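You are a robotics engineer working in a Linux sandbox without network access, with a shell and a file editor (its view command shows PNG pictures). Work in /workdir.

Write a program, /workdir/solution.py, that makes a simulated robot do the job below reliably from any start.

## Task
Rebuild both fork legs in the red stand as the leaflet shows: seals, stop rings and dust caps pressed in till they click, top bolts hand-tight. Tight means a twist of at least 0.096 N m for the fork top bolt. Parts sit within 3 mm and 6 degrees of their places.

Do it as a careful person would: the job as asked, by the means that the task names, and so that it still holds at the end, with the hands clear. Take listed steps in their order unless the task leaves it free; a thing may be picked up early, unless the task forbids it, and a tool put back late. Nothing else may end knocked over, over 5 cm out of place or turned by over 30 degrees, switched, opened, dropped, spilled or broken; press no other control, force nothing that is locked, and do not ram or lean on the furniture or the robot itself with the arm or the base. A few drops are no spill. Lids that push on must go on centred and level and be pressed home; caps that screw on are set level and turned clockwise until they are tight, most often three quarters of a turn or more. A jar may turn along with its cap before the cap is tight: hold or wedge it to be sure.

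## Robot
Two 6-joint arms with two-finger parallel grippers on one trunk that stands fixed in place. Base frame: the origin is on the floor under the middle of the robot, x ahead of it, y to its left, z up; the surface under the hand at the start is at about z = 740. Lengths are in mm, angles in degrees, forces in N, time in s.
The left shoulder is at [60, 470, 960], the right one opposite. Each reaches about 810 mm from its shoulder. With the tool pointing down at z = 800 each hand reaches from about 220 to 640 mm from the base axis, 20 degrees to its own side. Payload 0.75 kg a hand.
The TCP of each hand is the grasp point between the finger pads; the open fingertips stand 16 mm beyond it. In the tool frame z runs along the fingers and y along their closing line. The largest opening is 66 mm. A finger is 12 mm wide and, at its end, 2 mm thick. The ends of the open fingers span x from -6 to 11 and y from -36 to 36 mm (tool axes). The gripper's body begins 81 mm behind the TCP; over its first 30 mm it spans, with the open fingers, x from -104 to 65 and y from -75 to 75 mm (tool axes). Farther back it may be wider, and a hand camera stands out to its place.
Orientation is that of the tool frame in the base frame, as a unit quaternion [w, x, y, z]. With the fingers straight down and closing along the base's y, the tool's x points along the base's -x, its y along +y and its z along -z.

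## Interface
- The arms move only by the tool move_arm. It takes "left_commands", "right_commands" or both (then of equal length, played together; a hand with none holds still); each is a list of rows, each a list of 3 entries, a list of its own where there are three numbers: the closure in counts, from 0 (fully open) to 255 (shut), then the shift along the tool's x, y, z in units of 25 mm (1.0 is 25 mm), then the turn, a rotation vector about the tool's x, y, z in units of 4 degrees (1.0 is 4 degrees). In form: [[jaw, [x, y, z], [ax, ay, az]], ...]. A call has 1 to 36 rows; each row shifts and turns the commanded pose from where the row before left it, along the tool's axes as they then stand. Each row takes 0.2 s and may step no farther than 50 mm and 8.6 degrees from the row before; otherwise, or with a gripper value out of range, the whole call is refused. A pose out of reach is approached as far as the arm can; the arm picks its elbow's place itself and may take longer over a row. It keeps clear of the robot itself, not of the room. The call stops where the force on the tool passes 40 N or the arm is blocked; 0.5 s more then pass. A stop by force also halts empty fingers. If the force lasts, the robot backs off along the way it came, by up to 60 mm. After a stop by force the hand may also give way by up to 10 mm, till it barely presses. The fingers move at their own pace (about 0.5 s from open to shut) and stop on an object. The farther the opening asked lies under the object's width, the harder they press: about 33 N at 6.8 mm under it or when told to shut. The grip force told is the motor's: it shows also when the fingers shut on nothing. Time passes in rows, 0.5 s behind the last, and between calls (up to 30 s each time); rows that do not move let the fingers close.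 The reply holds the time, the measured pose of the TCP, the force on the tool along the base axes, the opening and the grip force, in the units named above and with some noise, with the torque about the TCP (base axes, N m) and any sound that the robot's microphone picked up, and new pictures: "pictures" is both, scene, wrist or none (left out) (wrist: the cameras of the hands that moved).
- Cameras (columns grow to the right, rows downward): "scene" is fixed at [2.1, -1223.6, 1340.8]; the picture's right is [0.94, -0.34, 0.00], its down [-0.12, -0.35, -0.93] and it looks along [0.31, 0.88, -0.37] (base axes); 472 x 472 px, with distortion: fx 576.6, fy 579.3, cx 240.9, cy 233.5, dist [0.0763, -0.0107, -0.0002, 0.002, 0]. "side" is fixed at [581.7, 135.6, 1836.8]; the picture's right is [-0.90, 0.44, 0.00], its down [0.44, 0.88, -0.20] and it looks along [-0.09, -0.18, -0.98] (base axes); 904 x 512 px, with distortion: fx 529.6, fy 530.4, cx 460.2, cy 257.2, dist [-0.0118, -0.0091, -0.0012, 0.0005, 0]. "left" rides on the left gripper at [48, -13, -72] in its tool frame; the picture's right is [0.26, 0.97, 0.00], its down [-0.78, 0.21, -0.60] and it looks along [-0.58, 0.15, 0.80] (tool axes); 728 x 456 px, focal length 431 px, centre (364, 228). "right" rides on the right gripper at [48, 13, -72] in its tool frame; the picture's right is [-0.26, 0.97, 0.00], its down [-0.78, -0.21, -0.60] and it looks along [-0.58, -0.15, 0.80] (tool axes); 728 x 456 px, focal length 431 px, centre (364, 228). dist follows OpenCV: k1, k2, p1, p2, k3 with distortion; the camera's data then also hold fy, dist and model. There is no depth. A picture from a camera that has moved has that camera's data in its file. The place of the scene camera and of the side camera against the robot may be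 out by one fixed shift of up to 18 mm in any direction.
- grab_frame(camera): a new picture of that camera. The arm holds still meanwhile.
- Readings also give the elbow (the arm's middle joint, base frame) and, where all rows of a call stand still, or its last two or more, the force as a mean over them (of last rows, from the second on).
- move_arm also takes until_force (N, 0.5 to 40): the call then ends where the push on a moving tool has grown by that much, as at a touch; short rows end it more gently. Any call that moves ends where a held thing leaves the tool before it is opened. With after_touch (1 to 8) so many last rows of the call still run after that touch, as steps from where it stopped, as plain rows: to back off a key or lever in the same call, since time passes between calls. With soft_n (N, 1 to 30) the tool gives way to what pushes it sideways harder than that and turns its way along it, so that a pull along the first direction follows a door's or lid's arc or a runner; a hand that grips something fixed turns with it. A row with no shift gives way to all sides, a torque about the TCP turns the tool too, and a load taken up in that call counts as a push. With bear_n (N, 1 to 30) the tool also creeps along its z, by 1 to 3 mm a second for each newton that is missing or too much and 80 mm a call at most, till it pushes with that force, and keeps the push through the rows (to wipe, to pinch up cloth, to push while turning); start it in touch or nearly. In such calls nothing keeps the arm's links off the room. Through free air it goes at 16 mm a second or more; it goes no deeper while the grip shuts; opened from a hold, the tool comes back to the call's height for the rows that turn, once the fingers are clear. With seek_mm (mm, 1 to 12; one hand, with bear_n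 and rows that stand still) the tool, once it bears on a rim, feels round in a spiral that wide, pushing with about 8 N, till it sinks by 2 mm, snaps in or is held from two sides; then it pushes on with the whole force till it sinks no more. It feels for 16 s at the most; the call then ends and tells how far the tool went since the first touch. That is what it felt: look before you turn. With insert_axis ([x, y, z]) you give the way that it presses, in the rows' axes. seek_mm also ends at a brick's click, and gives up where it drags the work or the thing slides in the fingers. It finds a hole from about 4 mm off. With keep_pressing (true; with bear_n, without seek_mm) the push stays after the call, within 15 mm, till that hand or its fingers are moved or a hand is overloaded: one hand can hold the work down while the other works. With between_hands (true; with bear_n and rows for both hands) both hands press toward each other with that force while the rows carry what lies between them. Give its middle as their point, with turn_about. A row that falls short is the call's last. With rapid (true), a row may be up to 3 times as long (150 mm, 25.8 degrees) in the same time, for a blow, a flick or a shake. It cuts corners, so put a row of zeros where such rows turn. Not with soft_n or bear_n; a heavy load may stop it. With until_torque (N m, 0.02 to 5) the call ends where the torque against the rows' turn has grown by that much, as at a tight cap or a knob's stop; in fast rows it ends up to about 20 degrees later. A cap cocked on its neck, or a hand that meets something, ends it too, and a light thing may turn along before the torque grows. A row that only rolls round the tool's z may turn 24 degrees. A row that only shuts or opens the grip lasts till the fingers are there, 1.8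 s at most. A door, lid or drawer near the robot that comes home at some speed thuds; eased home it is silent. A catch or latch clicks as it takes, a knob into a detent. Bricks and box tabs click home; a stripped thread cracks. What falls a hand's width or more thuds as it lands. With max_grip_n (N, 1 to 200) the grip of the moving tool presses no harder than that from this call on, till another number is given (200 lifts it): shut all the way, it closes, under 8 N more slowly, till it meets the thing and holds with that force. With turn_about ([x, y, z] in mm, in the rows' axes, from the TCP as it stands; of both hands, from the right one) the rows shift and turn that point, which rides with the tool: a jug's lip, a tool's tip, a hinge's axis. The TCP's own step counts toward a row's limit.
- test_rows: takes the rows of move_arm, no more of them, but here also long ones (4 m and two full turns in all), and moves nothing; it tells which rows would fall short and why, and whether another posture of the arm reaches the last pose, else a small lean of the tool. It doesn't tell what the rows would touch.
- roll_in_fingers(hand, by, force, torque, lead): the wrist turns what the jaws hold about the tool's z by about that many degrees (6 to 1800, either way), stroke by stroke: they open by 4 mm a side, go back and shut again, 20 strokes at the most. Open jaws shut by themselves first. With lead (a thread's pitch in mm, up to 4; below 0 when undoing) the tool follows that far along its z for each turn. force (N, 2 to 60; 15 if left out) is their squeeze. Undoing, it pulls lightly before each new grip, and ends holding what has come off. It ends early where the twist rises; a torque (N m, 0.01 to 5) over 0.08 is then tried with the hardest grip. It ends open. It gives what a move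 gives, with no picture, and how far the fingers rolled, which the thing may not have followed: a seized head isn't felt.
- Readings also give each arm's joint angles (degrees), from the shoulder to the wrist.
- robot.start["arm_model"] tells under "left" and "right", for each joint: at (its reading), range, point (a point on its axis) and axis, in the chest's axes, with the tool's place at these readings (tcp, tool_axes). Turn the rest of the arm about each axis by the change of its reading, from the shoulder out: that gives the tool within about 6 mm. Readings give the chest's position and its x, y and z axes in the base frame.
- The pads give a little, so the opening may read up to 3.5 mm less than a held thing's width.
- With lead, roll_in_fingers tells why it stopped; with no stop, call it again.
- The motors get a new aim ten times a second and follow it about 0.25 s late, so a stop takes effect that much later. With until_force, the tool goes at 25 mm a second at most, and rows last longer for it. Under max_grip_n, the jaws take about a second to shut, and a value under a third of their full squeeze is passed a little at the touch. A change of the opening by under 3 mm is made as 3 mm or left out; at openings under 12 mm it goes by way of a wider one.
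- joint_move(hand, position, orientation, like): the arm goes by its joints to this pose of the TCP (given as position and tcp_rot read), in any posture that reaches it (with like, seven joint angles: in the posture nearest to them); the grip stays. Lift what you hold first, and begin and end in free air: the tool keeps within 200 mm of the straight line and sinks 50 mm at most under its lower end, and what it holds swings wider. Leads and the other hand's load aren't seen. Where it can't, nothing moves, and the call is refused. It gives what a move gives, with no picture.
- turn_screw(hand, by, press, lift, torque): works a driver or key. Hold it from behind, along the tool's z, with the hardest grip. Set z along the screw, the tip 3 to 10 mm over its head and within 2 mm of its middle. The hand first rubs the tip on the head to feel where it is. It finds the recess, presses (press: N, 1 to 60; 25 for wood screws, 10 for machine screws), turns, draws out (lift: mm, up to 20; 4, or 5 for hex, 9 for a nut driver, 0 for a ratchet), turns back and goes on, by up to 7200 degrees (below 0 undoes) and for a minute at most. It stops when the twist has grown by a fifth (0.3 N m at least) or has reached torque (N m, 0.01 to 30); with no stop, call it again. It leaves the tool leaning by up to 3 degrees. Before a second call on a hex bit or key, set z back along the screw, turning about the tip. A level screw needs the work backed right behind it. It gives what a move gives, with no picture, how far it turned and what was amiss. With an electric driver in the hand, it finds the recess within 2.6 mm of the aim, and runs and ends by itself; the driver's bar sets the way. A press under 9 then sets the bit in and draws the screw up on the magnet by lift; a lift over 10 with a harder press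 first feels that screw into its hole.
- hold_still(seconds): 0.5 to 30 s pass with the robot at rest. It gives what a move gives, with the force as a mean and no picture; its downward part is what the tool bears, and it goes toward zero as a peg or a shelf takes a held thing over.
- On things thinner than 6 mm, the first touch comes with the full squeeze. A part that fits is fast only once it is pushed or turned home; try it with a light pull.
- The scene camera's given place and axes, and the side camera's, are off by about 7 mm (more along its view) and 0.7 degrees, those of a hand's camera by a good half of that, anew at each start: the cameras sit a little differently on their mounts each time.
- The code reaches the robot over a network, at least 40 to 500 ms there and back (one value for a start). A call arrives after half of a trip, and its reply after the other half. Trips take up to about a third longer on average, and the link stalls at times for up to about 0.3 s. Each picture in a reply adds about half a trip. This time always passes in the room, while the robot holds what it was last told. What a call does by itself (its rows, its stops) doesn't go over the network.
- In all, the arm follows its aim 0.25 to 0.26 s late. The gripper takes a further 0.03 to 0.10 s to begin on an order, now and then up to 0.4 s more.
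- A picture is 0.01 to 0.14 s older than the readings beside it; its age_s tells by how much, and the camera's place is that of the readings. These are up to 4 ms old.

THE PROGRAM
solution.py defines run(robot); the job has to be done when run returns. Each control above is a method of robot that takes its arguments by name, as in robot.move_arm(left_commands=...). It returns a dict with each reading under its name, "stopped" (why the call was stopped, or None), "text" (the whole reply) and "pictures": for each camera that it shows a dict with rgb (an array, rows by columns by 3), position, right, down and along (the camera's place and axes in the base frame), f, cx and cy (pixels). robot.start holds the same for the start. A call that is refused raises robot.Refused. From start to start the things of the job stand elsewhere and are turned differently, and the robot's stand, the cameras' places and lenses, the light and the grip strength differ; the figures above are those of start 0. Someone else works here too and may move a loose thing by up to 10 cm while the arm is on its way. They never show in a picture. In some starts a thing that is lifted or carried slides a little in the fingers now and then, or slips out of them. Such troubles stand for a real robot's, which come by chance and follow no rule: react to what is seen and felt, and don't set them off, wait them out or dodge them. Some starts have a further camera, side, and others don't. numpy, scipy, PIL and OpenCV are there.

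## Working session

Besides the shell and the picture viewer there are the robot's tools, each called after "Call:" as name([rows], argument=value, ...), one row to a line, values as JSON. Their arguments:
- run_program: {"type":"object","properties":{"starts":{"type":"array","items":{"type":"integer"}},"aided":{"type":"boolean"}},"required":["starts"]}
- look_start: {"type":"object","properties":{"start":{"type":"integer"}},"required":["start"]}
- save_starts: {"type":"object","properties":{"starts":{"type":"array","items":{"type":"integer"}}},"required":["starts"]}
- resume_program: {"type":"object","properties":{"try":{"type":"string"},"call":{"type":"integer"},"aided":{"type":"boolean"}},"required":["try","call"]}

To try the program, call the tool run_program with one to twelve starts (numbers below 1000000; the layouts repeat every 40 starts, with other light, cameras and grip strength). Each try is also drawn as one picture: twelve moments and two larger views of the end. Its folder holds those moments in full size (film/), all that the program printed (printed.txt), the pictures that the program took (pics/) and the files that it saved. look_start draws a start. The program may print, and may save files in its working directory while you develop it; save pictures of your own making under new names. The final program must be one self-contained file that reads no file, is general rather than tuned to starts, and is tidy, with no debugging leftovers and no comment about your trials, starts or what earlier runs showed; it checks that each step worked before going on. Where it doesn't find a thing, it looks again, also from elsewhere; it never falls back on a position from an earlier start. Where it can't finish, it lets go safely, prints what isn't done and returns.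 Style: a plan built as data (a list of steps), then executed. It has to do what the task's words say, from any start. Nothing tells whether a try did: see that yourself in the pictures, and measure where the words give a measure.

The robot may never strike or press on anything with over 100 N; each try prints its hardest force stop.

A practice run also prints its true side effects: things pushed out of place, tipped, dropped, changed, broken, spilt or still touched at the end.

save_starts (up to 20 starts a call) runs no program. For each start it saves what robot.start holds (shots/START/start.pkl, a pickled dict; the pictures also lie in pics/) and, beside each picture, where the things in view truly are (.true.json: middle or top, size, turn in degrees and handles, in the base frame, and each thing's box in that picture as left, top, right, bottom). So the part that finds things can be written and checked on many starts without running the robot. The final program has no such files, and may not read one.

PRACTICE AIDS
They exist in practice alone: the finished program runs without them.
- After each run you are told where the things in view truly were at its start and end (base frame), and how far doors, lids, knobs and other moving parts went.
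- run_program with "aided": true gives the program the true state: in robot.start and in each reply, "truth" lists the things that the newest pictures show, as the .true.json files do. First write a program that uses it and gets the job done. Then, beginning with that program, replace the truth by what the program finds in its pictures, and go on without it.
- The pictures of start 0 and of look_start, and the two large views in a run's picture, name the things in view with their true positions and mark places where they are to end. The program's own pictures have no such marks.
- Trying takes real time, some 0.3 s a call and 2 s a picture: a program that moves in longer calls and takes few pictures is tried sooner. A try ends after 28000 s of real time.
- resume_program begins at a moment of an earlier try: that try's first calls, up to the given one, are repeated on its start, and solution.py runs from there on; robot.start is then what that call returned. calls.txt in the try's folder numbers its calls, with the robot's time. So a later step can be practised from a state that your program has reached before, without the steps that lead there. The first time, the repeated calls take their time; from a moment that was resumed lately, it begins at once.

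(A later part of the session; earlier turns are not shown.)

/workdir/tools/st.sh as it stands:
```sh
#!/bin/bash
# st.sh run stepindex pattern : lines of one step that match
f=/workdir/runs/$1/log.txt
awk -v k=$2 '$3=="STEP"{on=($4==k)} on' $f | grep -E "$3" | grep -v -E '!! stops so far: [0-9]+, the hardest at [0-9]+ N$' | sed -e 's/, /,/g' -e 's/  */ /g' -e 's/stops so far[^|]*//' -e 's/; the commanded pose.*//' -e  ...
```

Call:
run_program(starts=[90,102,109,84,81,114,92,87], aided=true)

```text
start 90: the program ran to its end; ended at 2082 s after 669 calls; force stops 22, the hardest at 40 N; side effects: none; picture: runs/052_start90/film.png
truly, at the start (base frame, mm): backing washer middle [477.0, 85.0, 764.0], turned -90.0 degrees; chrome fork tube middle [714.0, 175.0, 768.0], turned 0.0 degrees; damper rod middle [544.0, 130.0, 761.0], turned 0.0 degrees; short fork spring middle [654.0, 150.0, 764.0], turned 0.0 degrees; spring spacer middle [626.0, 285.0, 762.0], turned 176.0 degrees; backing washer middle [477.0, -185.0, 764.0], turned -90.0 degrees; chrome fork tube middle [714.0, -275.0, 768.0], turned -180.0 degrees; damper rod middle [544.0, -230.0, 761.0], turned 180.0 degrees; short fork spring middle [654.0, -250.0, 764.0], turned 180.0 degrees; spring spacer middle [407.0, -269.0, 750.0], turned 92.0 degrees; fork oil seal middle [431.0, 140.0, 751.0], turned 75.0 degrees; wire stop ring middle [477.0, 220.0, 764.0], turned -90.0 degrees; fork dust cap middle [456.0, 305.0, 757.0], turned 61.0 degrees; fork top bolt middle [562.0, 299.0, 761.0], turned 95.0 degrees; fork oil seal middle [593.0, -215.0, 754.0], turned 36.0 degrees; wire stop ring middle [477.0, -320.0, 764.0], turned -90.0 degrees
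truly, at the end (base frame, mm): backing washer middle [476.0, 85.0, 764.0], turned -90.0 degrees; chrome fork tube middle [613.0, 13.0, 936.0], turned -153.0 degrees; damper rod middle [543.0, 130.0, 761.0], turned 0.0 degrees; short fork spring middle [652.0, 151.0, 764.0], turned 180.0 degrees; spring spacer middle [625.0, 286.0, 762.0], turned 176.0 degrees; backing washer middle [477.0, -185.0, 764.0], turned -90.0 degrees; chrome fork tube middle [616.0, -107.0, 936.0], turned -34.0 degrees; damper rod middle [543.0, -229.0, 761.0], turned 180.0 degrees; short fork spring middle [653.0, -249.0, 764.0], turned -180.0 degrees; spring spacer middle [407.0, -269.0, 750.0], turned 92.0 degrees; fork oil seal middle [430.0, 140.0, 751.0], turned 76.0 degrees; wire stop ring middle [476.0, 220.0, 764.0], turned -90.0 degrees; fork dust cap middle [444.0, 305.0, 757.0], turned 59.0 degrees; fork top bolt middle [561.0, 299.0, 761.0], turned 95.0 degrees; fork oil seal middle [593.0, -215.0, 754.0], turned 36.0 degrees; wire stop ring middle [476.0, -319.0, 764.0], turned -90.0 degrees
 cap over the tube and pressed home: the left arm was stopped in row 2 (left hand): the held thing left the tool; the commanded pose is now the measured one
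right leg, dust cap over the tube and pressed home: the left arm was stopped in row 3 (left hand): the held thing left the tool; the commanded pose is now the measured one
right leg, dust cap over the tube and pressed home: the left arm was stopped in row 3 (left hand): the held thing left the tool; the commanded pose is now the measured one
right leg, dust cap over the tube and pressed home: the left arm was stopped in row 2 (left hand): the held thing left the tool; the commanded pose is now the measured one
right leg, dust cap over the tube and pressed home: the cap is no longer in the left hand
right leg, dust cap over the tube and pressed home: the right hand finds no way to take the cap
right leg, dust cap over the tube and pressed home: the cap is not where it was
left leg, tube in, gold end down: the left arm does not get on
left leg, tube in, gold end down: the left arm was stopped in row 11 (left hand): the force on the tool passed its limit at 40 N (the readings are from after the stop); the commanded pose is now the measured one
left leg, dust cap over the tube and pressed home: the left arm was stopped in row 1 (left hand): the held thing left the tool; the commanded pose is now the measured one
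left leg, dust cap over the tube and pressed home: the cap is no longer in the left hand
left leg, dust cap over the tube and pressed home: the dust cap does not click
left leg, dust cap over the tube and pressed home: the dust cap does not click
left leg, dust cap over the tube and pressed home: the dust cap does not click
left leg, dust cap over the tube and pressed home: the dust cap does not click
left leg, dust cap over the tube and pressed home: the dust cap does not click
left leg, dust cap over the tube and pressed home: the dust cap does not click
left leg, dust cap over the tube and pressed home: the dust cap does not click
not done: right leg, dust cap over the tube and pressed home
not done: right leg, damper into the tube, head up
not done: right leg, spring into the tube
not done: right leg, spacer onto the spring
not done: right leg, top bolt hand-tight
not done: left leg, dust cap over the tube and pressed home
not done: left leg, damper into the tube, head up
not done: left leg, spring into the tube
not done: left leg, spacer onto the spring
not done: left leg, top bolt hand-tight

start 102: the program ran to its end; ended at 1800 s after 762 calls; force stops 69, the hardest at 40 N; side effects: fork tube is still touched; picture: runs/052_start102/film.png
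truly, at the start (base frame, mm): backing washer middle [477.0, 85.0, 764.0], turned -90.0 degrees; chrome fork tube middle [714.0, 175.0, 768.0], turned 0.0 degrees; damper rod middle [544.0, 130.0, 761.0], turned 0.0 degrees; short fork spring middle [654.0, 150.0, 764.0], turned 0.0 degrees; spring spacer middle [576.0, 248.0, 762.0], turned -78.0 degrees; backing washer middle [477.0, -185.0, 764.0], turned -90.0 degrees; chrome fork tube middle [714.0, -275.0, 768.0], turned -180.0 degrees; damper rod middle [544.0, -230.0, 761.0], turned 180.0 degrees; short fork spring middle [654.0, -250.0, 764.0], turned 180.0 degrees; spring spacer middle [425.0, -426.0, 753.0], turned -172.0 degrees; fork oil seal middle [479.0, -125.0, 754.0], turned -131.0 degrees; wire stop ring middle [477.0, 220.0, 764.0], turned -90.0 degrees; fork dust cap middle [487.0, 22.0, 757.0], turned 118.0 degrees; fork top bolt middle [627.0, 243.0, 761.0], turned 14.0 degrees; fork oil seal middle [599.0, -255.0, 754.0], turned 145.0 degrees; wire stop ring middle [477.0, -320.0, 764.0], turned -90.0 degrees
truly, at the end (base frame, mm): backing washer middle [477.0, 85.0, 764.0], turned -90.0 degrees; chrome fork tube middle [707.0, 175.0, 836.0], turned -49.0 degrees; damper rod middle [543.0, 130.0, 761.0], turned 0.0 degrees; short fork spring middle [653.0, 150.0, 764.0], turned 0.0 degrees; spring spacer middle [576.0, 248.0, 762.0], turned -78.0 degrees; backing washer middle [477.0, -185.0, 764.0], turned -90.0 degrees; chrome fork tube middle [614.0, -111.0, 936.0], turned 6.0 degrees; damper rod middle [543.0, -230.0, 761.0], turned 180.0 degrees; short fork spring middle [653.0, -250.0, 764.0], turned 180.0 degrees; spring spacer middle [425.0, -426.0, 753.0], turned -172.0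 degrees; fork oil seal middle [479.0, -125.0, 754.0], turned -131.0 degrees; wire stop ring middle [477.0, 220.0, 764.0], turned -90.0 degrees; fork dust cap middle [487.0, 22.0, 757.0], turned 118.0 degrees; fork top bolt middle [627.0, 243.0, 761.0], turned 14.0 degrees; fork oil seal middle [599.0, -255.0, 754.0], turned 145.0 degrees; wire stop ring middle [477.0, -320.0, 764.0], turned -90.0 degrees
eft arm was stopped in row 10 (left hand): the force on the tool passed its limit at 40 N (the readings are from after the stop); the commanded pose is now the measured one
letting go: the left arm was stopped in row 8 (left hand): the force on the tool passed its limit at 40 N (the readings are from after the stop); the commanded pose is now the measured one
letting go: the left arm was stopped in row 10 (left hand): the force on the tool passed its limit at 40 N (the readings are from after the stop); the commanded pose is now the measured one
letting go: the left arm was stopped in row 8 (left hand): the force on the tool passed its limit at 40 N (the readings are from after the stop); the commanded pose is now the measured one
letting go: the left arm was stopped in row 8 (left hand): the force on the tool passed its limit at 40 N (the readings are from after the stop); the commanded pose is now the measured one
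letting go: the left arm was stopped in row 5 (left hand): the force on the tool passed its limit at 40 N (the readings are from after the stop); the commanded pose is now the measured one
letting go: the left arm was stopped in row 11 (left hand): the force on the tool passed its limit at 40 N (the readings are from after the stop); the commanded pose is now the measured one
taking the hands away: the left arm does not get on
taking the hands away: the left arm does not get on
taking the hands away: the left arm was stopped in row 10 (left hand): the force on the tool passed its limit at 40 N (the readings are from after the stop); the commanded pose is now the measured one
taking the hands away: the left arm was stopped in row 9 (left hand): the force on the tool passed its limit at 40 N (the readings are from after the stop); the commanded pose is now the measured one
taking the hands away: the left arm was stopped in row 11 (left hand): the force on the tool passed its limit at 40 N (the readings are from after the stop); the commanded pose is now the measured one
taking the hands away: the left arm does not get on
taking the hands away: the left arm does not get on
taking the hands away: the left arm does not get on
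taking the hands away: the left arm does not get on
not done: left leg, tube in, gold end down
not done: left leg, dust cap over the tube and pressed home
not done: left leg, damper into the tube, head up
not done: left leg, spring into the tube
not done: left leg, spacer onto the spring
not done: left leg, top bolt hand-tight

start 109: the program ran to its end; ended at 2606 s after 774 calls; force stops 0; side effects: none; picture: runs/052_start109/film.png
truly, at the start (base frame, mm): backing washer middle [427.0, 35.0, 764.0], turned -90.0 degrees; chrome fork tube middle [664.0, 125.0, 768.0], turned 0.0 degrees; damper rod middle [494.0, 80.0, 761.0], turned 0.0 degrees; short fork spring middle [604.0, 100.0, 764.0], turned 0.0 degrees; spring spacer middle [470.0, -25.0, 762.0], turned -87.0 degrees; backing washer middle [427.0, -235.0, 764.0], turned -90.0 degrees; chrome fork tube middle [664.0, -325.0, 768.0], turned -180.0 degrees; damper rod middle [494.0, -280.0, 761.0], turned 180.0 degrees; short fork spring middle [604.0, -300.0, 764.0], turned -180.0 degrees; spring spacer middle [563.0, -359.0, 762.0], turned 64.0 degrees; fork oil seal middle [551.0, 75.0, 754.0], turned -161.0 degrees; wire stop ring middle [427.0, 170.0, 764.0], turned -90.0 degrees; fork dust cap middle [423.0, 248.0, 757.0], turned -54.0 degrees; fork top bolt middle [476.0, 175.0, 761.0], turned 86.0 degrees; fork oil seal middle [381.0, -323.0, 751.0], turned -28.0 degrees; wire stop ring middle [427.0, -370.0, 764.0], turned -90.0 degrees
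truly, at the end (base frame, mm): backing washer middle [427.0, 35.0, 764.0], turned -90.0 degrees; chrome fork tube middle [565.0, -40.0, 936.0], turned 158.0 degrees; damper rod middle [494.0, 80.0, 761.0], turned 0.0 degrees; short fork spring middle [604.0, 100.0, 764.0], turned 0.0 degrees; spring spacer middle [470.0, -25.0, 762.0], turned -87.0 degrees; backing washer middle [427.0, -235.0, 764.0], turned -90.0 degrees; chrome fork tube middle [565.0, -160.0, 936.0], turned -29.0 degrees; damper rod middle [494.0, -280.0, 761.0], turned 180.0 degrees; short fork spring middle [604.0, -300.0, 764.0], turned -180.0 degrees; spring spacer middle [563.0, -359.0, 762.0], turned 64.0 degrees; fork oil seal middle [551.0, 75.0, 754.0], turned -161.0 degrees; wire stop ring middle [427.0, 170.0, 764.0], turned -90.0 degrees; fork dust cap middle [561.0, -42.0, 1070.0], turned -128.0 degrees; fork top bolt middle [476.0, 175.0, 761.0], turned 86.0 degrees; fork oil seal middle [381.0, -323.0, 751.0], turned -28.0 degrees; wire stop ring middle [427.0, -370.0, 764.0], turned -90.0 degrees
right leg, dust cap over the tube and pressed home: the cap is no longer in the right hand
right leg, dust cap over the tube and pressed home: the cap is not where it was
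right leg, dust cap over the tube and pressed home: the cap is no longer in the right hand
right leg, dust cap over the tube and pressed home: the cap is no longer in the right hand
right leg, dust cap over the tube and pressed home: the cap is not where it was
right leg, dust cap over the tube and pressed home: the cap is not where it was
right leg, dust cap over the tube and pressed home: the cap is not where it was
right leg, dust cap over the tube and pressed home: the cap is not where it was
right leg, dust cap over the tube and pressed home: the cap is no longer in the right hand
left leg, dust cap over the tube and pressed home: the cap is not where it was
left leg, dust cap over the tube and pressed home: the cap is no longer in the right hand
left leg, dust cap over the tube and pressed home: the cap is not where it was
left leg, dust cap over the tube and pressed home: the cap is not where it was
left leg, dust cap over the tube and pressed home: the cap is no longer in the left hand
left leg, dust cap over the tube and pressed home: the left hand finds no way to take the cap

start 84: the program ran to its end; ended at 1964 s after 717 calls; force stops 3, the hardest at 40 N; side effects: none; picture: runs/052_start84/film.png
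truly, at the start (base frame, mm): backing washer middle [377.0, 35.0, 764.0], turned -90.0 degrees; chrome fork tube middle [614.0, 125.0, 768.0], turned 0.0 degrees; damper rod middle [444.0, 80.0, 761.0], turned 0.0 degrees; short fork spring middle [554.0, 100.0, 764.0], turned 0.0 degrees; spring spacer middle [501.0, 224.0, 762.0], turned -155.0 degrees; backing washer middle [377.0, -235.0, 764.0], turned -90.0 degrees; chrome fork tube middle [614.0, -325.0, 768.0], turned -180.0 degrees; damper rod middle [444.0, -280.0, 761.0], turned 180.0 degrees; short fork spring middle [554.0, -300.0, 764.0], turned -180.0 degrees; spring spacer middle [327.0, -357.0, 753.0], turned -44.0 degrees; fork oil seal middle [500.0, 132.0, 754.0], turned 64.0 degrees; wire stop ring middle [377.0, 170.0, 764.0], turned -90.0 degrees; fork dust cap middle [426.0, 254.0, 757.0], turned 166.0 degrees; fork top bolt middle [561.0, 264.0, 761.0], turned -139.0 degrees; fork oil seal middle [466.0, -570.0, 745.0], turned 171.0 degrees; wire stop ring middle [377.0, -370.0, 764.0], turned -90.0 degrees
truly, at the end (base frame, mm): backing washer middle [377.0, 35.0, 764.0], turned -90.0 degrees; chrome fork tube middle [514.0, -39.0, 936.0], turned 121.0 degrees; damper rod middle [443.0, 80.0, 761.0], turned 0.0 degrees; short fork spring middle [553.0, 100.0, 764.0], turned 0.0 degrees; spring spacer middle [501.0, 224.0, 762.0], turned -155.0 degrees; backing washer middle [377.0, -235.0, 764.0], turned -90.0 degrees; chrome fork tube middle [514.0, -160.0, 936.0], turned -130.0 degrees; damper rod middle [443.0, -280.0, 761.0], turned 180.0 degrees; short fork spring middle [553.0, -300.0, 764.0], turned 180.0 degrees; spring spacer middle [327.0, -357.0, 753.0], turned -44.0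 degrees; fork oil seal middle [500.0, 132.0, 754.0], turned 63.0 degrees; wire stop ring middle [376.0, 170.0, 764.0], turned -90.0 degrees; fork dust cap middle [514.0, -39.0, 963.0], turned 33.0 degrees; fork top bolt middle [514.0, -39.0, 1068.0], turned 116.0 degrees; fork oil seal middle [466.0, -570.0, 745.0], turned 171.0 degrees; wire stop ring middle [376.0, -370.0, 764.0], turned -90.0 degrees
right leg, dust cap over the tube and pressed home: the cap is no longer in the right hand
right leg, dust cap over the tube and pressed home: the cap is no longer in the right hand
right leg, dust cap over the tube and pressed home: the cap is no longer in the right hand
left leg, dust cap over the tube and pressed home: the cap sits in the hand so that it cannot be put in
left leg, dust cap over the tube and pressed home: the cap is no longer in the left hand
left leg, top bolt hand-tight: the bolt is not where it was

start 81: the program ran to its end; ended at 1893 s after 679 calls; force stops 1, the hardest at 40 N; side effects: none; picture: runs/052_start81/film.png
truly, at the start (base frame, mm): backing washer middle [327.0, 35.0, 764.0], turned -90.0 degrees; chrome fork tube middle [564.0, 125.0, 768.0], turned 0.0 degrees; damper rod middle [394.0, 80.0, 761.0], turned 0.0 degrees; short fork spring middle [504.0, 100.0, 764.0], turned 0.0 degrees; spring spacer middle [464.0, 41.0, 762.0], turned -145.0 degrees; backing washer middle [327.0, -235.0, 764.0], turned -90.0 degrees; chrome fork tube middle [564.0, -325.0, 768.0], turned -180.0 degrees; damper rod middle [394.0, -280.0, 761.0], turned 180.0 degrees; short fork spring middle [504.0, -300.0, 764.0], turned 180.0 degrees; spring spacer middle [304.0, -325.0, 762.0], turned 12.0 degrees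; fork oil seal middle [336.0, -6.0, 754.0], turned 86.0 degrees; wire stop ring middle [327.0, 170.0, 764.0], turned -90.0 degrees; fork dust cap middle [308.0, 255.0, 757.0], turned 61.0 degrees; fork top bolt middle [431.0, 99.0, 761.0], turned 78.0 degrees; fork oil seal middle [364.0, -532.0, 745.0], turned 53.0 degrees; wire stop ring middle [327.0, -370.0, 764.0], turned -90.0 degrees
truly, at the end (base frame, mm): backing washer middle [327.0, 36.0, 764.0], turned -90.0 degrees; chrome fork tube middle [464.0, -37.0, 936.0], turned 128.0 degrees; damper rod middle [393.0, 81.0, 761.0], turned 0.0 degrees; short fork spring middle [503.0, 101.0, 764.0], turned 0.0 degrees; spring spacer middle [464.0, 42.0, 762.0], turned -145.0 degrees; backing washer middle [327.0, -234.0, 764.0], turned -90.0 degrees; chrome fork tube middle [465.0, -157.0, 936.0], turned -38.0 degrees; damper rod middle [393.0, -279.0, 761.0], turned -180.0 degrees; short fork spring middle [503.0, -299.0, 764.0], turned -180.0 degrees; spring spacer middle [304.0, -324.0, 762.0], turned 12.0 degrees; fork oil seal middle [336.0, -5.0, 754.0], turned 86.0 degrees; wire stop ring middle [326.0, 171.0, 764.0], turned -90.0 degrees; fork dust cap middle [460.0, 145.0, 757.0], turned -58.0 degrees; fork top bolt middle [448.0, 76.0, 761.0], turned 76.0 degrees; fork oil seal middle [364.0, -532.0, 745.0], turned 53.0 degrees; wire stop ring middle [326.0, -369.0, 764.0], turned -90.0 degrees
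right leg, dust cap over the tube and pressed home: the cap is no longer in the right hand
left leg, dust cap over the tube and pressed home: the cap is no longer in the left hand
left leg, dust cap over the tube and pressed home: the dust cap does not click
left leg, dust cap over the tube and pressed home: the dust cap does not click
left leg, dust cap over the tube and pressed home: the dust cap does not click
left leg, dust cap over the tube and pressed home: the dust cap does not click
left leg, dust cap over the tube and pressed home: the dust cap does not click
left leg, dust cap over the tube and pressed home: the dust cap does not click
left leg, dust cap over the tube and pressed home: the dust cap does not click
left leg, dust cap over the tube and pressed home: the dust cap does not click
not done: left leg, dust cap over the tube and pressed home
not done: left leg, damper into the tube, head up
not done: left leg, spring into the tube
not done: left leg, spacer onto the spring
not done: left leg, top bolt hand-tight

start 114: the program ran to its end; ended at 2179 s after 876 calls; force stops 0; side effects: none; picture: runs/052_start114/film.png
truly, at the start (base frame, mm): backing washer middle [377.0, 185.0, 764.0], turned -90.0 degrees; chrome fork tube middle [614.0, 275.0, 768.0], turned 0.0 degrees; damper rod middle [444.0, 230.0, 761.0], turned 0.0 degrees; short fork spring middle [554.0, 250.0, 764.0], turned 0.0 degrees; spring spacer middle [363.0, 418.0, 762.0], turned -100.0 degrees; backing washer middle [377.0, -85.0, 764.0], turned -90.0 degrees; chrome fork tube middle [614.0, -175.0, 768.0], turned -180.0 degrees; damper rod middle [444.0, -130.0, 761.0], turned 180.0 degrees; short fork spring middle [554.0, -150.0,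 764.0], turned 180.0 degrees; spring spacer middle [484.0, -159.0, 762.0], turned 27.0 degrees; fork oil seal middle [499.0, 268.0, 754.0], turned 135.0 degrees; wire stop ring middle [377.0, 320.0, 764.0], turned -90.0 degrees; fork dust cap middle [429.0, 403.0, 757.0], turned 54.0 degrees; fork top bolt middle [681.0, 344.0, 753.0], turned -86.0 degrees; fork oil seal middle [366.0, -183.0, 754.0], turned -45.0 degrees; wire stop ring middle [377.0, -220.0, 764.0], turned -90.0 degrees
truly, at the end (base frame, mm): backing washer middle [377.0, 186.0, 764.0], turned -90.0 degrees; chrome fork tube middle [514.0, 112.0, 936.0], turned 107.0 degrees; damper rod middle [443.0, 231.0, 761.0], turned 0.0 degrees; short fork spring middle [553.0, 251.0, 764.0], turned 0.0 degrees; spring spacer middle [363.0, 419.0, 762.0], turned -100.0 degrees; backing washer middle [377.0, -84.0, 764.0], turned -90.0 degrees; chrome fork tube middle [514.0, -8.0, 936.0], turned -30.0 degrees; damper rod middle [443.0, -129.0, 761.0], turned 180.0 degrees; short fork spring middle [553.0, -149.0, 764.0], turned 180.0 degrees; spring spacer middle [484.0, -158.0, 762.0], turned 27.0 degrees; fork oil seal middle [499.0, 269.0, 754.0], turned 135.0 degrees; wire stop ring middle [376.0, 321.0, 764.0], turned -90.0 degrees; fork dust cap middle [515.0, 112.0, 964.0], turned -36.0 degrees; fork top bolt middle [514.0, 112.0, 1068.0], turned 155.0 degrees; fork oil seal middle [366.0, -182.0, 754.0], turned -45.0 degrees; wire stop ring middle [376.0, -219.0, 764.0], turned -90.0 degrees
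left leg, top bolt hand-tight: the bolt is not where it was

start 92: the program ran to its end; ended at 2603 s after 941 calls; force stops 0; side effects: fork tube is still touched; picture: runs/052_start92/film.png
truly, at the start (base frame, mm): backing washer middle [377.0, 85.0, 764.0], turned -90.0 degrees; chrome fork tube middle [614.0, 175.0, 768.0], turned 0.0 degrees; damper rod middle [444.0, 130.0, 761.0], turned 0.0 degrees; short fork spring middle [554.0, 150.0, 764.0], turned 0.0 degrees; spring spacer middle [374.0, 43.0, 762.0], turned 94.0 degrees; backing washer middle [377.0, -185.0, 764.0], turned -90.0 degrees; chrome fork tube middle [614.0, -275.0, 768.0], turned -180.0 degrees; damper rod middle [444.0, -230.0, 761.0], turned 180.0 degrees; short fork spring middle [554.0, -250.0, 764.0], turned 180.0 degrees; spring spacer middle [513.0, -245.0, 762.0], turned -105.0 degrees; fork oil seal middle [391.0, -127.0, 754.0], turned -95.0 degrees; wire stop ring middle [377.0, 220.0, 764.0], turned -90.0 degrees; fork dust cap middle [497.0, 119.0, 757.0], turned -179.0 degrees; fork top bolt middle [491.0, 175.0, 761.0], turned -29.0 degrees; fork oil seal middle [521.0, -478.0, 745.0], turned 166.0 degrees; wire stop ring middle [377.0, -320.0, 764.0], turned -90.0 degrees
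truly, at the end (base frame, mm): backing washer middle [377.0, 85.0, 764.0], turned -90.0 degrees; chrome fork tube middle [515.0, 11.0, 936.0], turned 159.0 degrees; damper rod middle [443.0, 130.0, 761.0], turned 0.0 degrees; short fork spring middle [553.0, 150.0, 764.0], turned 0.0 degrees; spring spacer middle [374.0, 43.0, 762.0], turned 94.0 degrees; backing washer middle [377.0, -185.0, 764.0], turned -90.0 degrees; chrome fork tube middle [515.0, -110.0, 936.0], turned -30.0 degrees; damper rod middle [443.0, -230.0, 761.0], turned 180.0 degrees; short fork spring middle [553.0, -250.0, 764.0], turned -180.0 degrees; spring spacer middle [513.0, -245.0, 762.0], turned -105.0 degrees; fork oil seal middle [391.0, -127.0, 754.0], turned -94.0 degrees; wire stop ring middle [377.0, 220.0, 764.0], turned -90.0 degrees; fork dust cap middle [515.0, 11.0, 963.0], turned -28.0 degrees; fork top bolt middle [515.0, 11.0, 1070.0], turned 39.0 degrees; fork oil seal middle [521.0, -478.0, 745.0], turned 166.0 degrees; wire stop ring middle [377.0, -320.0, 764.0], turned -90.0 degrees
right leg, dust cap over the tube and pressed home: the cap is no longer in the right hand
left leg, dust cap over the tube and pressed home: the cap is no longer in the left hand
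left leg, dust cap over the tube and pressed home: the cap does not go into its mouth
left leg, dust cap over the tube and pressed home: the cap is no longer in the left hand
left leg, dust cap over the tube and pressed home: the left arm cannot go straight to its goal
left leg, dust cap over the tube and pressed home: the left arm cannot go straight to its goal
left leg, dust cap over the tube and pressed home: the cap sits in the hand so that it cannot be put in
left leg, dust cap over the tube and pressed home: the cap is no longer in the left hand

start 87: the program ran to its end; ended at 2463 s after 803 calls; force stops 1, the hardest at 40 N; side effects: none; picture: runs/052_start87/film.png
truly, at the start (base frame, mm): backing washer middle [327.0, 85.0, 764.0], turned -90.0 degrees; chrome fork tube middle [564.0, 175.0, 768.0], turned 0.0 degrees; damper rod middle [394.0, 130.0, 761.0], turned 0.0 degrees; short fork spring middle [504.0, 150.0, 764.0], turned 0.0 degrees; spring spacer middle [518.0, 287.0, 762.0], turned -2.0 degrees; backing washer middle [327.0, -185.0, 764.0], turned -90.0 degrees; chrome fork tube middle [564.0, -275.0, 768.0], turned -180.0 degrees; damper rod middle [394.0, -230.0, 761.0], turned 180.0 degrees; short fork spring middle [504.0, -250.0, 764.0], turned 180.0 degrees; spring spacer middle [346.0, -369.0, 762.0], turned 148.0 degrees; fork oil seal middle [455.0, 246.0, 754.0], turned -28.0 degrees; wire stop ring middle [327.0, 220.0, 764.0], turned -90.0 degrees; fork dust cap middle [281.0, 148.0, 754.0], turned 1.0 degrees; fork top bolt middle [279.0, 15.0, 752.0], turned 170.0 degrees; fork oil seal middle [340.0, -223.0, 754.0], turned 69.0 degrees; wire stop ring middle [327.0, -320.0, 764.0],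 turned -90.0 degrees
truly, at the end (base frame, mm): backing washer middle [326.0, 85.0, 764.0], turned -90.0 degrees; chrome fork tube middle [463.0, 9.0, 936.0], turned 127.0 degrees; damper rod middle [393.0, 130.0, 761.0], turned 0.0 degrees; short fork spring middle [503.0, 150.0, 764.0], turned 0.0 degrees; backing washer middle [326.0, -185.0, 764.0], turned -90.0 degrees; chrome fork tube middle [461.0, -111.0, 936.0], turned -54.0 degrees; damper rod middle [392.0, -230.0, 761.0], turned 180.0 degrees; short fork spring middle [502.0, -250.0, 764.0], turned 180.0 degrees; spring spacer middle [345.0, -369.0, 762.0], turned 148.0 degrees; fork oil seal middle [454.0, 246.0, 754.0], turned -28.0 degrees; wire stop ring middle [326.0, 220.0, 764.0], turned -90.0 degrees; fork dust cap middle [279.0, 148.0, 754.0], turned 0.0 degrees; fork top bolt middle [279.0, 15.0, 752.0], turned 170.0 degrees; fork oil seal middle [339.0, -223.0, 754.0], turned 69.0 degrees; wire stop ring middle [326.0, -320.0, 764.0], turned -90.0 degrees; fork dust cap middle [461.0, -111.0, 964.0], turned 12.0 degrees
right leg, dust cap over the tube and pressed home: the cap is no longer in the right hand
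right leg, dust cap over the tube and pressed home: the right arm was stopped in row 9 (right hand): the force on the tool passed its limit at 40 N (the readings are from after the stop); the commanded pose is now the measured one
right leg, dust cap over the tube and pressed home: the cap is no longer in the right hand
right leg, dust cap over the tube and pressed home: the cap is not where it was
left leg, tube in, gold end down: the tube has not gone into its place
left leg, tube in, gold end down: the tube is no longer in the left hand
left leg, tube in, gold end down: the left hand finds no way to take the tube
left leg, tube in, gold end down: the left hand finds no way to take the tube
left leg, tube in, gold end down: the left hand finds no way to take the tube
left leg, tube in, gold end down: the left hand finds no way to take the tube
left leg, tube in, gold end down: the left hand finds no way to take the tube
left leg, tube in, gold end down: the left hand finds no way to take the tube
left leg, tube in, gold end down: the left hand finds no way to take the tube
not done: left leg, tube in, gold end down
not done: left leg, dust cap over the tube and pressed home
not done: left leg, damper into the tube, head up
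not done: left leg, spring into the tube
not done: left leg, spacer onto the spring
not done: left leg, top bolt hand-tight
```

```bash
cd /workdir; tail -qn1 runs/052_*/log.txt; W=200 tools/st.sh 052_start114 4 '.' | grep -v ' fit ' | head -70
```

```text
 762   1800  END real 2083 cpu 106
 774   2606  END real 1811 cpu 203
 876   2179  END real 3095 cpu 139
 679   1893  END real 1888 cpu 140
 717   1964  END real 2598 cpu 98
 803   2463  END real 2600 cpu 405
 669   2082  END real 1632 cpu 148
 941   2603  END real 2905 cpu 153
103  STEP 4 left cap
103  > make_handy left cap@[378.9,353,758.4]^[-0.3,-0.2]
103  plan_pick left cap@[378.9,353,758.4]^[-0.3,-0.2] -> cost 0.6 gap 61 tilt 42 roll 180
103  < make_handy -> cap@[378.9,353,758.4]^[-0.3,-0.2]
103  > take left cap@[378.9,353,758.4]^[-0.3,-0.2]
104  travel right gap 65.9/0 F [2,0,3] miss [-0.8,-0.7,0.2,1.2,-0.3,-0.9]
104  plan_pick left cap@[378.9,353,758.4]^[-0.3,-0.2] -> cost 0.6 gap 61 tilt 42 roll 180
106  travel left gap 61/0.1 F [-2,1,-1] miss [-0.2,-0.8,-0.3,-0.3,0,0]
107  refit (v45) cap -> (cap@[379,353.2,758.2]^[-0.2,-0.1] 0.82) TRUE [379,353,757] tilt 0
108  glide left miss [0.1,-0.9,2] gap 61/0.1 F [2,-1,-2]
109  refit (v46) cap -> (cap@[378.9,353,758.6]^[-0.1,0.2] 0.82) TRUE [379,353,757] tilt 0
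110  glide left miss [0.4,-1.4,2] gap 61/0.1 F [4,-3,-2]
111  settle left -> True 1 calls,miss [0.2,0.3,-0.1] above 0.1
112  set_gap left 46.50 gap 47 force 0.1
113  !! stopped in row 3 (left hand): the held thing left the tool
114  set_gap left 40.60 gap 40.7 force 5.4
115  glide left miss [-0.9,0.6,-4.9] gap 40.7/5.3 F [0,0,-5] held [378.8,353.5,798.6]^[-0.1,-0.2]
115  rise left 45 gap 40.7/5.3 F [0,0,-5] held [378.8,353.5,798.6]^[-0.1,-0.2]
116  find_in_hand left -> True held [378.7,353.6,798.1]^[1,-1.4] tip [378.6,353.8,789.6] TRUE [379,354,798] tilt 1
116  < take -> True
116  > lead_in left
116  > bring_over left
118  travel left gap 40.7/5.6 F [8,-7,2] held [467.5,58.5,1088]^[0.6,-1.3] miss [-0.2,1.2,0.2,0.7,-0.1,-0.3]
119  travel right gap 65.9/0 F [-4,-2,-1] miss [0.4,0.6,-0.1,-0.3,-0,0.3]
119  < bring_over -> (left right)
119  > gauge (left right)
120  find_in_hand left -> True held [467.7,58.9,1088.7]^[1.5,-1.1] tip [467.4,59,1080.2] TRUE [468,59,1088] tilt 2
120  < gauge -> True held [467.7,58.9,1088.7]^[1.4,-1] tip [467.5,59,1080.2] TRUE [468,59,1088] tilt 2
121  glide left miss [0.7,-1.3,-6.7] gap 40.7/5.4 F [4,-4,-1] held [465.7,58.8,1074.8]^[0.2,-0.7]
121  > gauge (left right)
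122  find_in_hand left -> True held [465.2,59.2,1074.7]^[0.2,-1.1] tip [465.1,59.4,1066.2] TRUE [465,60,1074] tilt 1
122  < gauge -> True held [464.9,59.2,1074.8]^[0.3,-1] tip [464.9,59.4,1066.3] TRUE [465,60,1074] tilt 1
122  > centre (left right) [0,0,0]
128  settle left -> False 6 calls,miss [-0.5,-0.2,-0] above 5.1
128  > gauge (left right)
129  find_in_hand left -> True held [464.9,60.9,1079.5]^[-0.2,-1.3] tip [465,61.1,1071] TRUE [465,61,1079] tilt 0
129  < gauge -> True held [464.7,61.1,1079.7]^[-0.2,-1.3] tip [464.7,61.2,1071.2] TRUE [465,61,1079] tilt 0
130  settle left -> True 1 calls,miss [0.3,0,-0] above 5
130  > gauge (left right)
131  find_in_hand left -> True held [464.1,60.3,1079.1]^[0.4,-0.9] tip [464.1,60.5,1070.6] TRUE [464,61,1079] tilt 0
131  < gauge -> True held [463.9,60.4,1079.4]^[0.6,-0.8] tip [463.8,60.5,1070.9] TRUE [464,61,1079] tilt 0
131  < centre -> True
131  > enter (left right) 0.00
132  dip 4.62 point [464.1,60.8,1070.9] gap 40.7/5.5 F [6,-5,5] held [464.1,60.7,1079.4]^[0.5,-0.9]
133  set_gap left 44.30 gap 44.8 force 0.1
134  dip 11.35 point [465.2,61.2,1065.3] gap 44.8/0 F [5,-4,4] held [465.3,61,1073.8]^[1,-1.3]
135  dip 4 point [465.5,60.9,1065.4] gap 44.8/0.3 F [3,-3,2] held [465.7,60.7,1073.9]^[0.9,-1.2]
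137  push [2,0,1] z1065.2 [0,-1,1] z1064.7
137  > gauge (left right)
138  find_in_hand left -> True held [463.7,61.9,1074.6]^[-1.7,-0.1] tip [464,61.9,1066.1] TRUE [464,62,1070] tilt 20
138  < gauge -> True held [463.6,62.4,1074.7]^[-1.9,-0.1] tip [463.9,62.4,1066.2] TRUE [464,62,1070] tilt 20
138  < enter -> False
139  set_gap left 40.60 gap 43.7 force 14.4
140  glide left miss [-1.1,0.5,1] gap 43.7/14.8 F [-4,5,-7] held [462.7,62.7,1097.5]^[-2.1,-0.1]
140  rise left 21.48 gap 43.7/14.8 F [-4,5,-7] held [462.7,62.7,1097.5]^[-2.1,-0.1]
140  > gauge (left right)
141  find_in_hand left -> True held [462.1,64.2,1096.5]^[-3,2] tip [462.6,64,1088] TRUE [463,62,1093] tilt 20
141  < gauge -> True held [462.1,64.3,1096.5]^[-3.1,2.2] tip [462.5,64,1088] TRUE [463,62,1093] tilt 20
142  glide left miss [-1.3,1.1,5.4] gap 43.7/14.4 F [-6,6,-5] held [463.8,61.1,1086.9]^[-0.4,0.2]
142  > gauge (left right)
143  find_in_hand left -> True held [463.9,61,1087.5]^[-1.4,0.5] tip [464.1,61,1079] TRUE [465,59,1084] tilt 17
143  < gauge -> True held [464.1,60.8,1087.6]^[-1.6,0.4] tip [464.4,60.7,1079.1] TRUE [465,59,1084] tilt 17
143  > centre (left right) [0,0,0]
146  settle left -> True 3 calls,miss [-0.1,-0,-0] above 7.6
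146  > gauge (left right)
147  find_in_hand left -> True held [464.4,61.2,1081.9]^[-7.2,0.9,56.8] tip [465.4,61,1073.5] TRUE [464,59,1078] tilt 15
147  < gauge -> True held [464.5,61.4,1081.8]^[-7.3,0.8,56.8] tip [465.6,61.3,1073.4] TRUE [464,59,1078] tilt 15
153  settle left -> False 6 calls,miss [0.4,0.6,-0] above 7.2
153  > gauge (left right)
154  find_in_hand left -> True held [462.7,60.2,1082]^[-5.2,1] tip [463.5,60,1073.6] TRUE [462,59,1078] tilt 14
```

```bash
cd /workdir; W=190 tools/st.sh 052_start84 4 'PRINT|set_gap|dip|!!|find_in_hand|< (gauge|enter|inspect|find|centre)|rise|push|> (take|lead)' | head -100
```

```text
93  > take right cap@[327,-335.2,757.7]^[0.2,0.2]
109  set_gap right 46.50 gap 47 force 0
110  !! stopped in row 3 (right hand): the held thing left the tool
111  !! stopped in row 3 (right hand): the held thing left the tool
111  set_gap right 40.60 gap 40.6 force 0
112  rise right 45 gap 40.6/0 F [3,-1,-1] held [328.8,-336.6,801.9]^[-0.9,0.2]
113  PRINT right leg,dust cap over the tube and pressed home: the cap is no longer in the right hand
115  > take right cap@[328.3,-337.2,755.6]^[1.2,-0.2]
122  set_gap right 46.50 gap 46.7 force 0.1
123  !! stopped in row 3 (right hand): the held thing left the tool
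124  !! stopped in row 3 (right hand): the held thing left the tool
124  set_gap right 40.60 gap 40.6 force 0.1
125  rise right 45 gap 40.6/0.1 F [4,2,-1] held [331.4,-334.8,804.3]^[-0.6,-0.2]
126  PRINT right leg,dust cap over the tube and pressed home: the cap is no longer in the right hand
128  > take right cap@[330.3,-334.4,755.8]^[1.4,-0.1]
139  set_gap right 46.50 gap 46.7 force 0.1
140  set_gap right 40.60 gap 41 force 4.7
141  rise right 45 gap 41/5.3 F [2,0,-4] held [331.9,-333.4,802.8]^[-0.4,0.2]
142  find_in_hand right -> True held [332.2,-333.3,802.2]^[-0.2,0.4] tip [332.2,-333.3,793.7] TRUE far
142  > lead_in right
146  find_in_hand right -> True held [463.5,-57.8,1098]^[0.2,0.3] tip [463.4,-57.9,1089.5] TRUE far
146  < gauge -> True held [463.3,-57.9,1097.9]^[0,0.1] tip [463.3,-57.9,1089.4] TRUE far
148  find_in_hand right -> True held [464.3,-59,1079.9]^[1.3,-0.3] tip [464.1,-59,1071.4] TRUE far
148  < gauge -> True held [464.2,-59,1080.1]^[0.5,-0.1] tip [464.1,-59,1071.6] TRUE far
152  find_in_hand right -> True held [464.3,-60.5,1080.4]^[0.5,-0.4] tip [464.2,-60.5,1071.9] TRUE far
152  < gauge -> True held [464.2,-60.6,1080.2]^[0.2,-0.3] tip [464.1,-60.6,1071.7] TRUE far
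152  < centre -> True
153  dip 5.41 point [465.1,-60,1068.7] gap 41/4.8 F [0,1,0] held [465.1,-59.9,1077.2]^[0.3,0.3]
154  set_gap right 44.30 gap 44.8 force 0.1
155  !! heard: thud
155  dip 9.23 point [465.9,-58.7,1059.5] gap 44.8/0 F [-4,-5,-3] held [466.1,-58.6,1068]^[1,0.7]
156  PRINT right leg,dust cap over the tube and pressed home: the cap is no longer in the right hand
157  set_gap right 54.80 gap 55 force 0
162  < find_cap -> True
162  < inspect -> True
169  set_gap right 29.50 gap 29.8 force 0.1
170  dip 9.57 point [464.5,-58.8,974.1] gap 30.1/0.4 F [-3,-3,-1]
171  !! heard: snap
172  push [1,0,7] z973.9 [3,4,2] z974.4
174  set_gap right 46 gap 45.8 force 0
177  < find_cap -> True
```

```bash
cd /workdir; for r in 81 84 87 90 92 102 109 114; do for s in 4 13; do echo "== $r $s"; W=150 tools/st.sh 052_start$r $s 'PRINT|set_gap [a-z]+ 4[04]\.|dip|heard|< (enter|find_cap|find_per)|push|> take' | sed -e 's/F \[[^]]*\]//' -e 's/.*pressed home: /  !! /' -e 's/ held \[[^]]*\]/ /' | head -${N:-14}; done; done 2>&1 | cut -c1-110 | head -215
```

```text
== 81 4
102  > take right cap@[485,-344.2,757.6]^[0.1,-1.1]
116  set_gap right 40.60 gap 40.5 force 6
129  dip 4.60 point [465.2,-60.3,1066.3] gap 40.5/6.5  ^[-0.3,1]
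130  set_gap right 44.30 gap 44.5 force 0.1
131  dip 6.72 point [465.6,-59.8,1061.9] gap 44.5/0.1  ^[0,1.6]
132  dip 3.82 point [465.6,-59.8,1060] gap 44.5/0.1  ^[0.1,1.7]
  !! the cap is no longer in the right hand
141  < find_cap -> True
150  dip 10.44 point [465.4,-60.4,974.3] gap 30/0 
151  !! heard: snap
152  push [8,11,12] z973.8 [3,2,0] z974.4
157  < find_cap -> True
== 81 13
349  > take left cap@[308.1,355,757.6]^[0.1,0.4]
362  set_gap left 40.60 gap 39.7 force 7.6
378  dip 4.06 point [464.1,61.4,1068.3] gap 39.7/8.3  ^[0.5,-0.2]
379  set_gap left 44.30 gap 43.9 force 0.2
380  dip 8.35 point [465,60.9,1064.8] gap 43.9/0  ^[0.6,-0.4]
381  dip 4 point [466,60.9,1065.7] gap 43.9/0  ^[0.6,-0.2]
383  push [1,0,0] z1063 [-1,3,-2] z1063.2
  !! the cap is no longer in the left hand
391  < find_cap -> True
404  dip 10.80 point [465.7,60.7,970.4] gap 29.8/0 
412  push [2,-3,5] z960.6 [-2,1,8] z958.8 [5,-5,14] z958.9 [16,-16,25] z958.8 [5,-3,22] z958.7 [-5,-5,28] z958
  !! the dust cap does not click
420  < find_cap -> True
430  dip 11.65 point [465.3,60.8,969.4] gap 29.8/0 
== 84 4
93  > take right cap@[327,-335.2,757.7]^[0.2,0.2]
111  set_gap right 40.60 gap 40.6 force 0
  !! the cap is no longer in the right hand
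115  > take right cap@[328.3,-337.2,755.6]^[1.2,-0.2]
124  set_gap right 40.60 gap 40.6 force 0.1
  !! the cap is no longer in the right hand
128  > take right cap@[330.3,-334.4,755.8]^[1.4,-0.1]
140  set_gap right 40.60 gap 41 force 4.7
153  dip 5.41 point [465.1,-60,1068.7] gap 41/4.8  ^[0.3,0.3]
154  set_gap right 44.30 gap 44.8 force 0.1
155  !! heard: thud
155  dip 9.23 point [465.9,-58.7,1059.5] gap 44.8/0  ^[1,0.7]
  !! the cap is no longer in the right hand
162  < find_cap -> True
== 84 13
385  > take left cap@[376.1,354.5,758.3]^[-1.1,-0.6]
405  set_gap left 40.60 gap 41.6 force 4
416  dip 6.81 point [380.6,320,757.4] gap 41.3/3.6  ^[-0.4,0]
  !! the cap sits in the hand so that it cannot be put in
419  > take left cap@[381,319.3,757.7]^[0.1,-1.2]
428  set_gap left 40.60 gap 41.6 force 4.2
444  dip 4.16 point [464.9,60.1,1066] gap 41.6/3.7  ^[1.3,-1.9]
445  set_gap left 44.30 gap 44.5 force 0.1
446  dip 6.17 point [465,59.1,1059.5] gap 44.5/0  ^[1.8,-2.1]
  !! the cap is no longer in the left hand
453  < find_cap -> True
463  dip 10.31 point [465.7,60.2,974.5] gap 29.4/0.1 
465  !! heard: snap
466  push [3,-4,7] z973.6 [9,-11,14] z972.7 [-5,7,-2] z973.2
== 87 4
155  > take right cap@[414,-351.2,757.8]^[-0.2,0.2]
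174  set_gap right 40.60 gap 41.5 force 5.8
  !! the cap is no longer in the right hand
178  > take right cap@[414.5,-353.5,756.3]^[-1.5,-0.2]
188  set_gap right 40.60 gap 40 force 6.9
198  dip 4.56 point [463.9,-61.9,1070.3] gap 40/6.9  ^[0.4,2.1]
199  set_gap right 44.30 gap 43.9 force 0.1
200  dip 10.75 point [465.3,-60.9,1066.1] gap 44.1/0.7  ^[0.6,2.3]
201  dip 4 point [464.9,-60.9,1066] gap 44.2/0.6  ^[0.6,2.5]
203  push [1,0,1] z1065.4 [-2,-1,-1] z1065.9
204  < enter -> False
205  set_gap right 40.60 gap 40.6 force 6.8
  !! the right arm was stopped in row 9 (right hand): the force on the tool passed its limit 
246  set_gap right 40.60 gap 40.3 force 6.3
== 87 13
== 90 4
126  > take right cap@[385.2,-348.7,756.7]^[0.2,-1.1]
139  set_gap right 40.60 gap 39 force 10.5
169  dip 4.06 point [465.8,-59.5,1073.5] gap 39/9.7  ^[-0.3,-0]
170  set_gap right 44.30 gap 44.1 force 0.1
171  dip 14.32 point [467.2,-59.7,1066.4] gap 44.1/0.1  ^[0.5,0.4]
172  dip 4 point [466.9,-59.8,1064] gap 44.2/0.3  ^[0.6,0.5]
174  push [8,5,4] z1060.4 [-1,1,-2] z1060.2
175  < enter -> True
178  !! heard: thud
182  < find_cap -> False
182  < find_perched_cap -> False
  !! the cap has not gone into its place
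275  > take left cap@[306.1,354.9,758.7]^[-0.6,0.1]
287  set_gap left 40.60 gap 41.8 force 4
== 90 13
427  > take left cap@[296.6,356.1,757.8]^[-0.1,-0.7]
438  set_gap left 40.60 gap 41.4 force 9.8
  !! the left arm was stopped in row 1 (left hand): the held thing left the tool
  !! the cap is no longer in the left hand
451  < find_cap -> True
462  dip 7.90 point [463.8,60.3,970.4] gap 30/0 
469  push [9,-10,8] z961.1 [-6,10,8] z958.6 [9,-12,16] z958.3 [15,-14,23] z958.2 [0,3,21] z958.1 [5,-8,25] z95
  !! the dust cap does not click
476  < find_cap -> True
485  dip 7.56 point [464.4,59.4,975.3] gap 30/0.1 
490  push [-2,1,4] z962.9 [6,-7,11] z960.2 [-8,14,13] z958.2 [18,-15,22] z957.9 [-8,10,-1] z959.3
  !! the dust cap does not click
497  < find_cap -> True
497  > take_stock
== 92 4
97  > take right cap@[446.1,-289,758]^[-0.3,-0.3]
108  set_gap right 40.60 gap 40.9 force 5.1
128  dip 4.85 point [465.3,-60.5,1069.7] gap 40.9/4.9  ^[-0.3,0.4]
129  set_gap right 44.30 gap 43.9 force 0.1
130  dip 10.10 point [465.2,-60.5,1062.4] gap 43.9/0.1  ^[0.4,1.1]
131  dip 4 point [465.5,-59.4,1062.9] gap 43.9/0  ^[0.4,0.7]
133  push [-5,-4,-4] z1061.8 [-3,-3,-3] z1062.8
  !! the cap is no longer in the right hand
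142  < find_cap -> True
150  dip 9.84 point [465.8,-58.4,974] gap 30/0.3 
151  !! heard: snap
152  push [-2,-2,6] z972.6 [2,1,0] z973.3
157  < find_cap -> True
== 92 13
415  > take left cap@[447,169.2,757.8]^[-0.6,-0.4]
428  set_gap left 40.60 gap 41 force 4.7
441  dip 5.80 point [464.6,61.3,1072] gap 41/5  ^[-0.1,-0.6]
442  set_gap left 44.30 gap 44.1 force 0.1
443  dip 13.12 point [466.1,60.4,1067] gap 44.1/0.1  ^[-0.1,-0.8]
444  dip 4 point [465.8,59.8,1066.5] gap 44.1/0.1  ^[0,-0.7]
446  push [12,-12,7] z1065.1 [-5,7,-6] z1065.1
447  < enter -> False
448  set_gap left 40.60 gap 41.4 force 6
  !! the cap is no longer in the left hand
455  < find_cap -> False
455  < find_perched_cap -> True
455  > take left cap@[466.2,63.1,1069.8]^[7.6,18.8,53.6]
467  set_gap left 40.60 gap 43.9 force 16.6
== 102 4
127  > take right cap@[389,-351.2,757.7]^[0.1,-0.2]
140  set_gap right 40.60 gap 40 force 7.8
157  dip 4.06 point [463.8,-60.5,1069.9] gap 40/7.9  ^[0.4,0.7]
158  set_gap right 44.30 gap 44 force 0.1
159  dip 9.97 point [464.9,-59.3,1065.4] gap 44.1/0.5  ^[0.5,0.7]
160  dip 4 point [465,-58.9,1065.6] gap 44.1/0.7  ^[0.5,0.6]
162  push [7,5,4] z1065.1 [6,5,4] z1064.9
163  < enter -> False
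164  set_gap right 40.60 gap 42.8 force 17.4
  !! the cap is no longer in the right hand
172  < find_cap -> False
172  < find_perched_cap -> True
172  > take right cap@[466.6,-56.7,1071.1]^[4.1,13.1,55.6]
186  set_gap right 40.60 gap 43.4 force 19.3
== 102 13
== 109 4
109  > take right cap@[393,-416.8,748.3]^[0.8,-0.5]
121  set_gap right 40.60 gap 41 force 4.9
142  dip 4.83 point [463.4,-61.5,1067.9] gap 41/5.7  ^[0.9,0.3]
143  set_gap right 44.30 gap 43.8 force 0.1
144  dip 8.90 point [465,-60.6,1064.3] gap 43.8/0.1  ^[1,0.4]
145  dip 4 point [464.9,-60.7,1062.1] gap 43.8/0.5  ^[1.2,0.6]
147  push [7,4,4] z1061.5 [-1,0,0] z1061
  !! the cap is no longer in the right hand
154  < find_cap -> False
154  < find_perched_cap -> True
154  > take right cap@[461.8,-57.1,1069.3]^[-9.6,13.9,54.8]
  !! the cap is not where it was
163  < find_cap -> False
163  < find_perched_cap -> True
== 109 13
374  > take right cap@[463.3,-60.3,1073.6]^[-26.3,16.5,48.1]
  !! the cap is not where it was
381  < find_cap -> False
381  < find_perched_cap -> True
381  > take right cap@[464.8,-61.2,1077.7]^[23.6,25.2,45.7]
398  set_gap right 40.60 gap 41 force 0.1
  !! the cap is no longer in the right hand
407  < find_cap -> False
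407  < find_perched_cap -> True
407  > take right cap@[466.5,-59.5,1078.9]^[-7,-20.9,52.9]
  !! the cap is not where it was
413  < find_cap -> False
413  < find_perched_cap -> True
413  > take right cap@[465.2,-58.3,1074.5]^[17,10.3,53.7]
== 114 4
103  > take left cap@[378.9,353,758.4]^[-0.3,-0.2]
114  set_gap left 40.60 gap 40.7 force 5.4
132  dip 4.62 point [464.1,60.8,1070.9] gap 40.7/5.5  ^[0.5,-0.9]
133  set_gap left 44.30 gap 44.8 force 0.1
134  dip 11.35 point [465.2,61.2,1065.3] gap 44.8/0  ^[1,-1.3]
135  dip 4 point [465.5,60.9,1065.4] gap 44.8/0.3  ^[0.9,-1.2]
137  push [2,0,1] z1065.2 [0,-1,1] z1064.7
138  < enter -> False
139  set_gap left 40.60 gap 43.7 force 14.4
183  set_gap left 40.60 gap 43.7 force 13.8
223  dip 10.40 point [466,60.1,1062.8] gap 44/15.3  ^[-1.1,0.3]
224  dip 4 point [466.2,59.8,1059.6] gap 44/14.8  ^[-1,0.2]
225  < enter -> True
234  < find_cap -> True
== 114 13
585  > take right cap@[386.8,-453,748.8]^[0.1,0.5]
598  set_gap right 40.60 gap 41.1 force 5.3
611  dip 6.73 point [464.9,-60.5,1067.8] gap 41.1/5.7  ^[0.9,-0]
612  set_gap right 44.30 gap 44 force 0.7
613  dip 8.20 point [466.1,-60,1064.9] gap 44.4/1.3  ^[0.8,0.2]
614  dip 4 point [465.6,-59.9,1063.6] gap 44.4/1.9  ^[1.1,0.4]
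616  push [0,-3,1] z1062.7 [-3,-4,-2] z1062.3
617  < enter -> True
624  < find_cap -> True
635  dip 10.21 point [465.7,-59.8,973.7] gap 30/0 
636  !! heard: snap
637  push [3,6,8] z972.3 [-3,-5,-1] z973.2
642  < find_cap -> True
```

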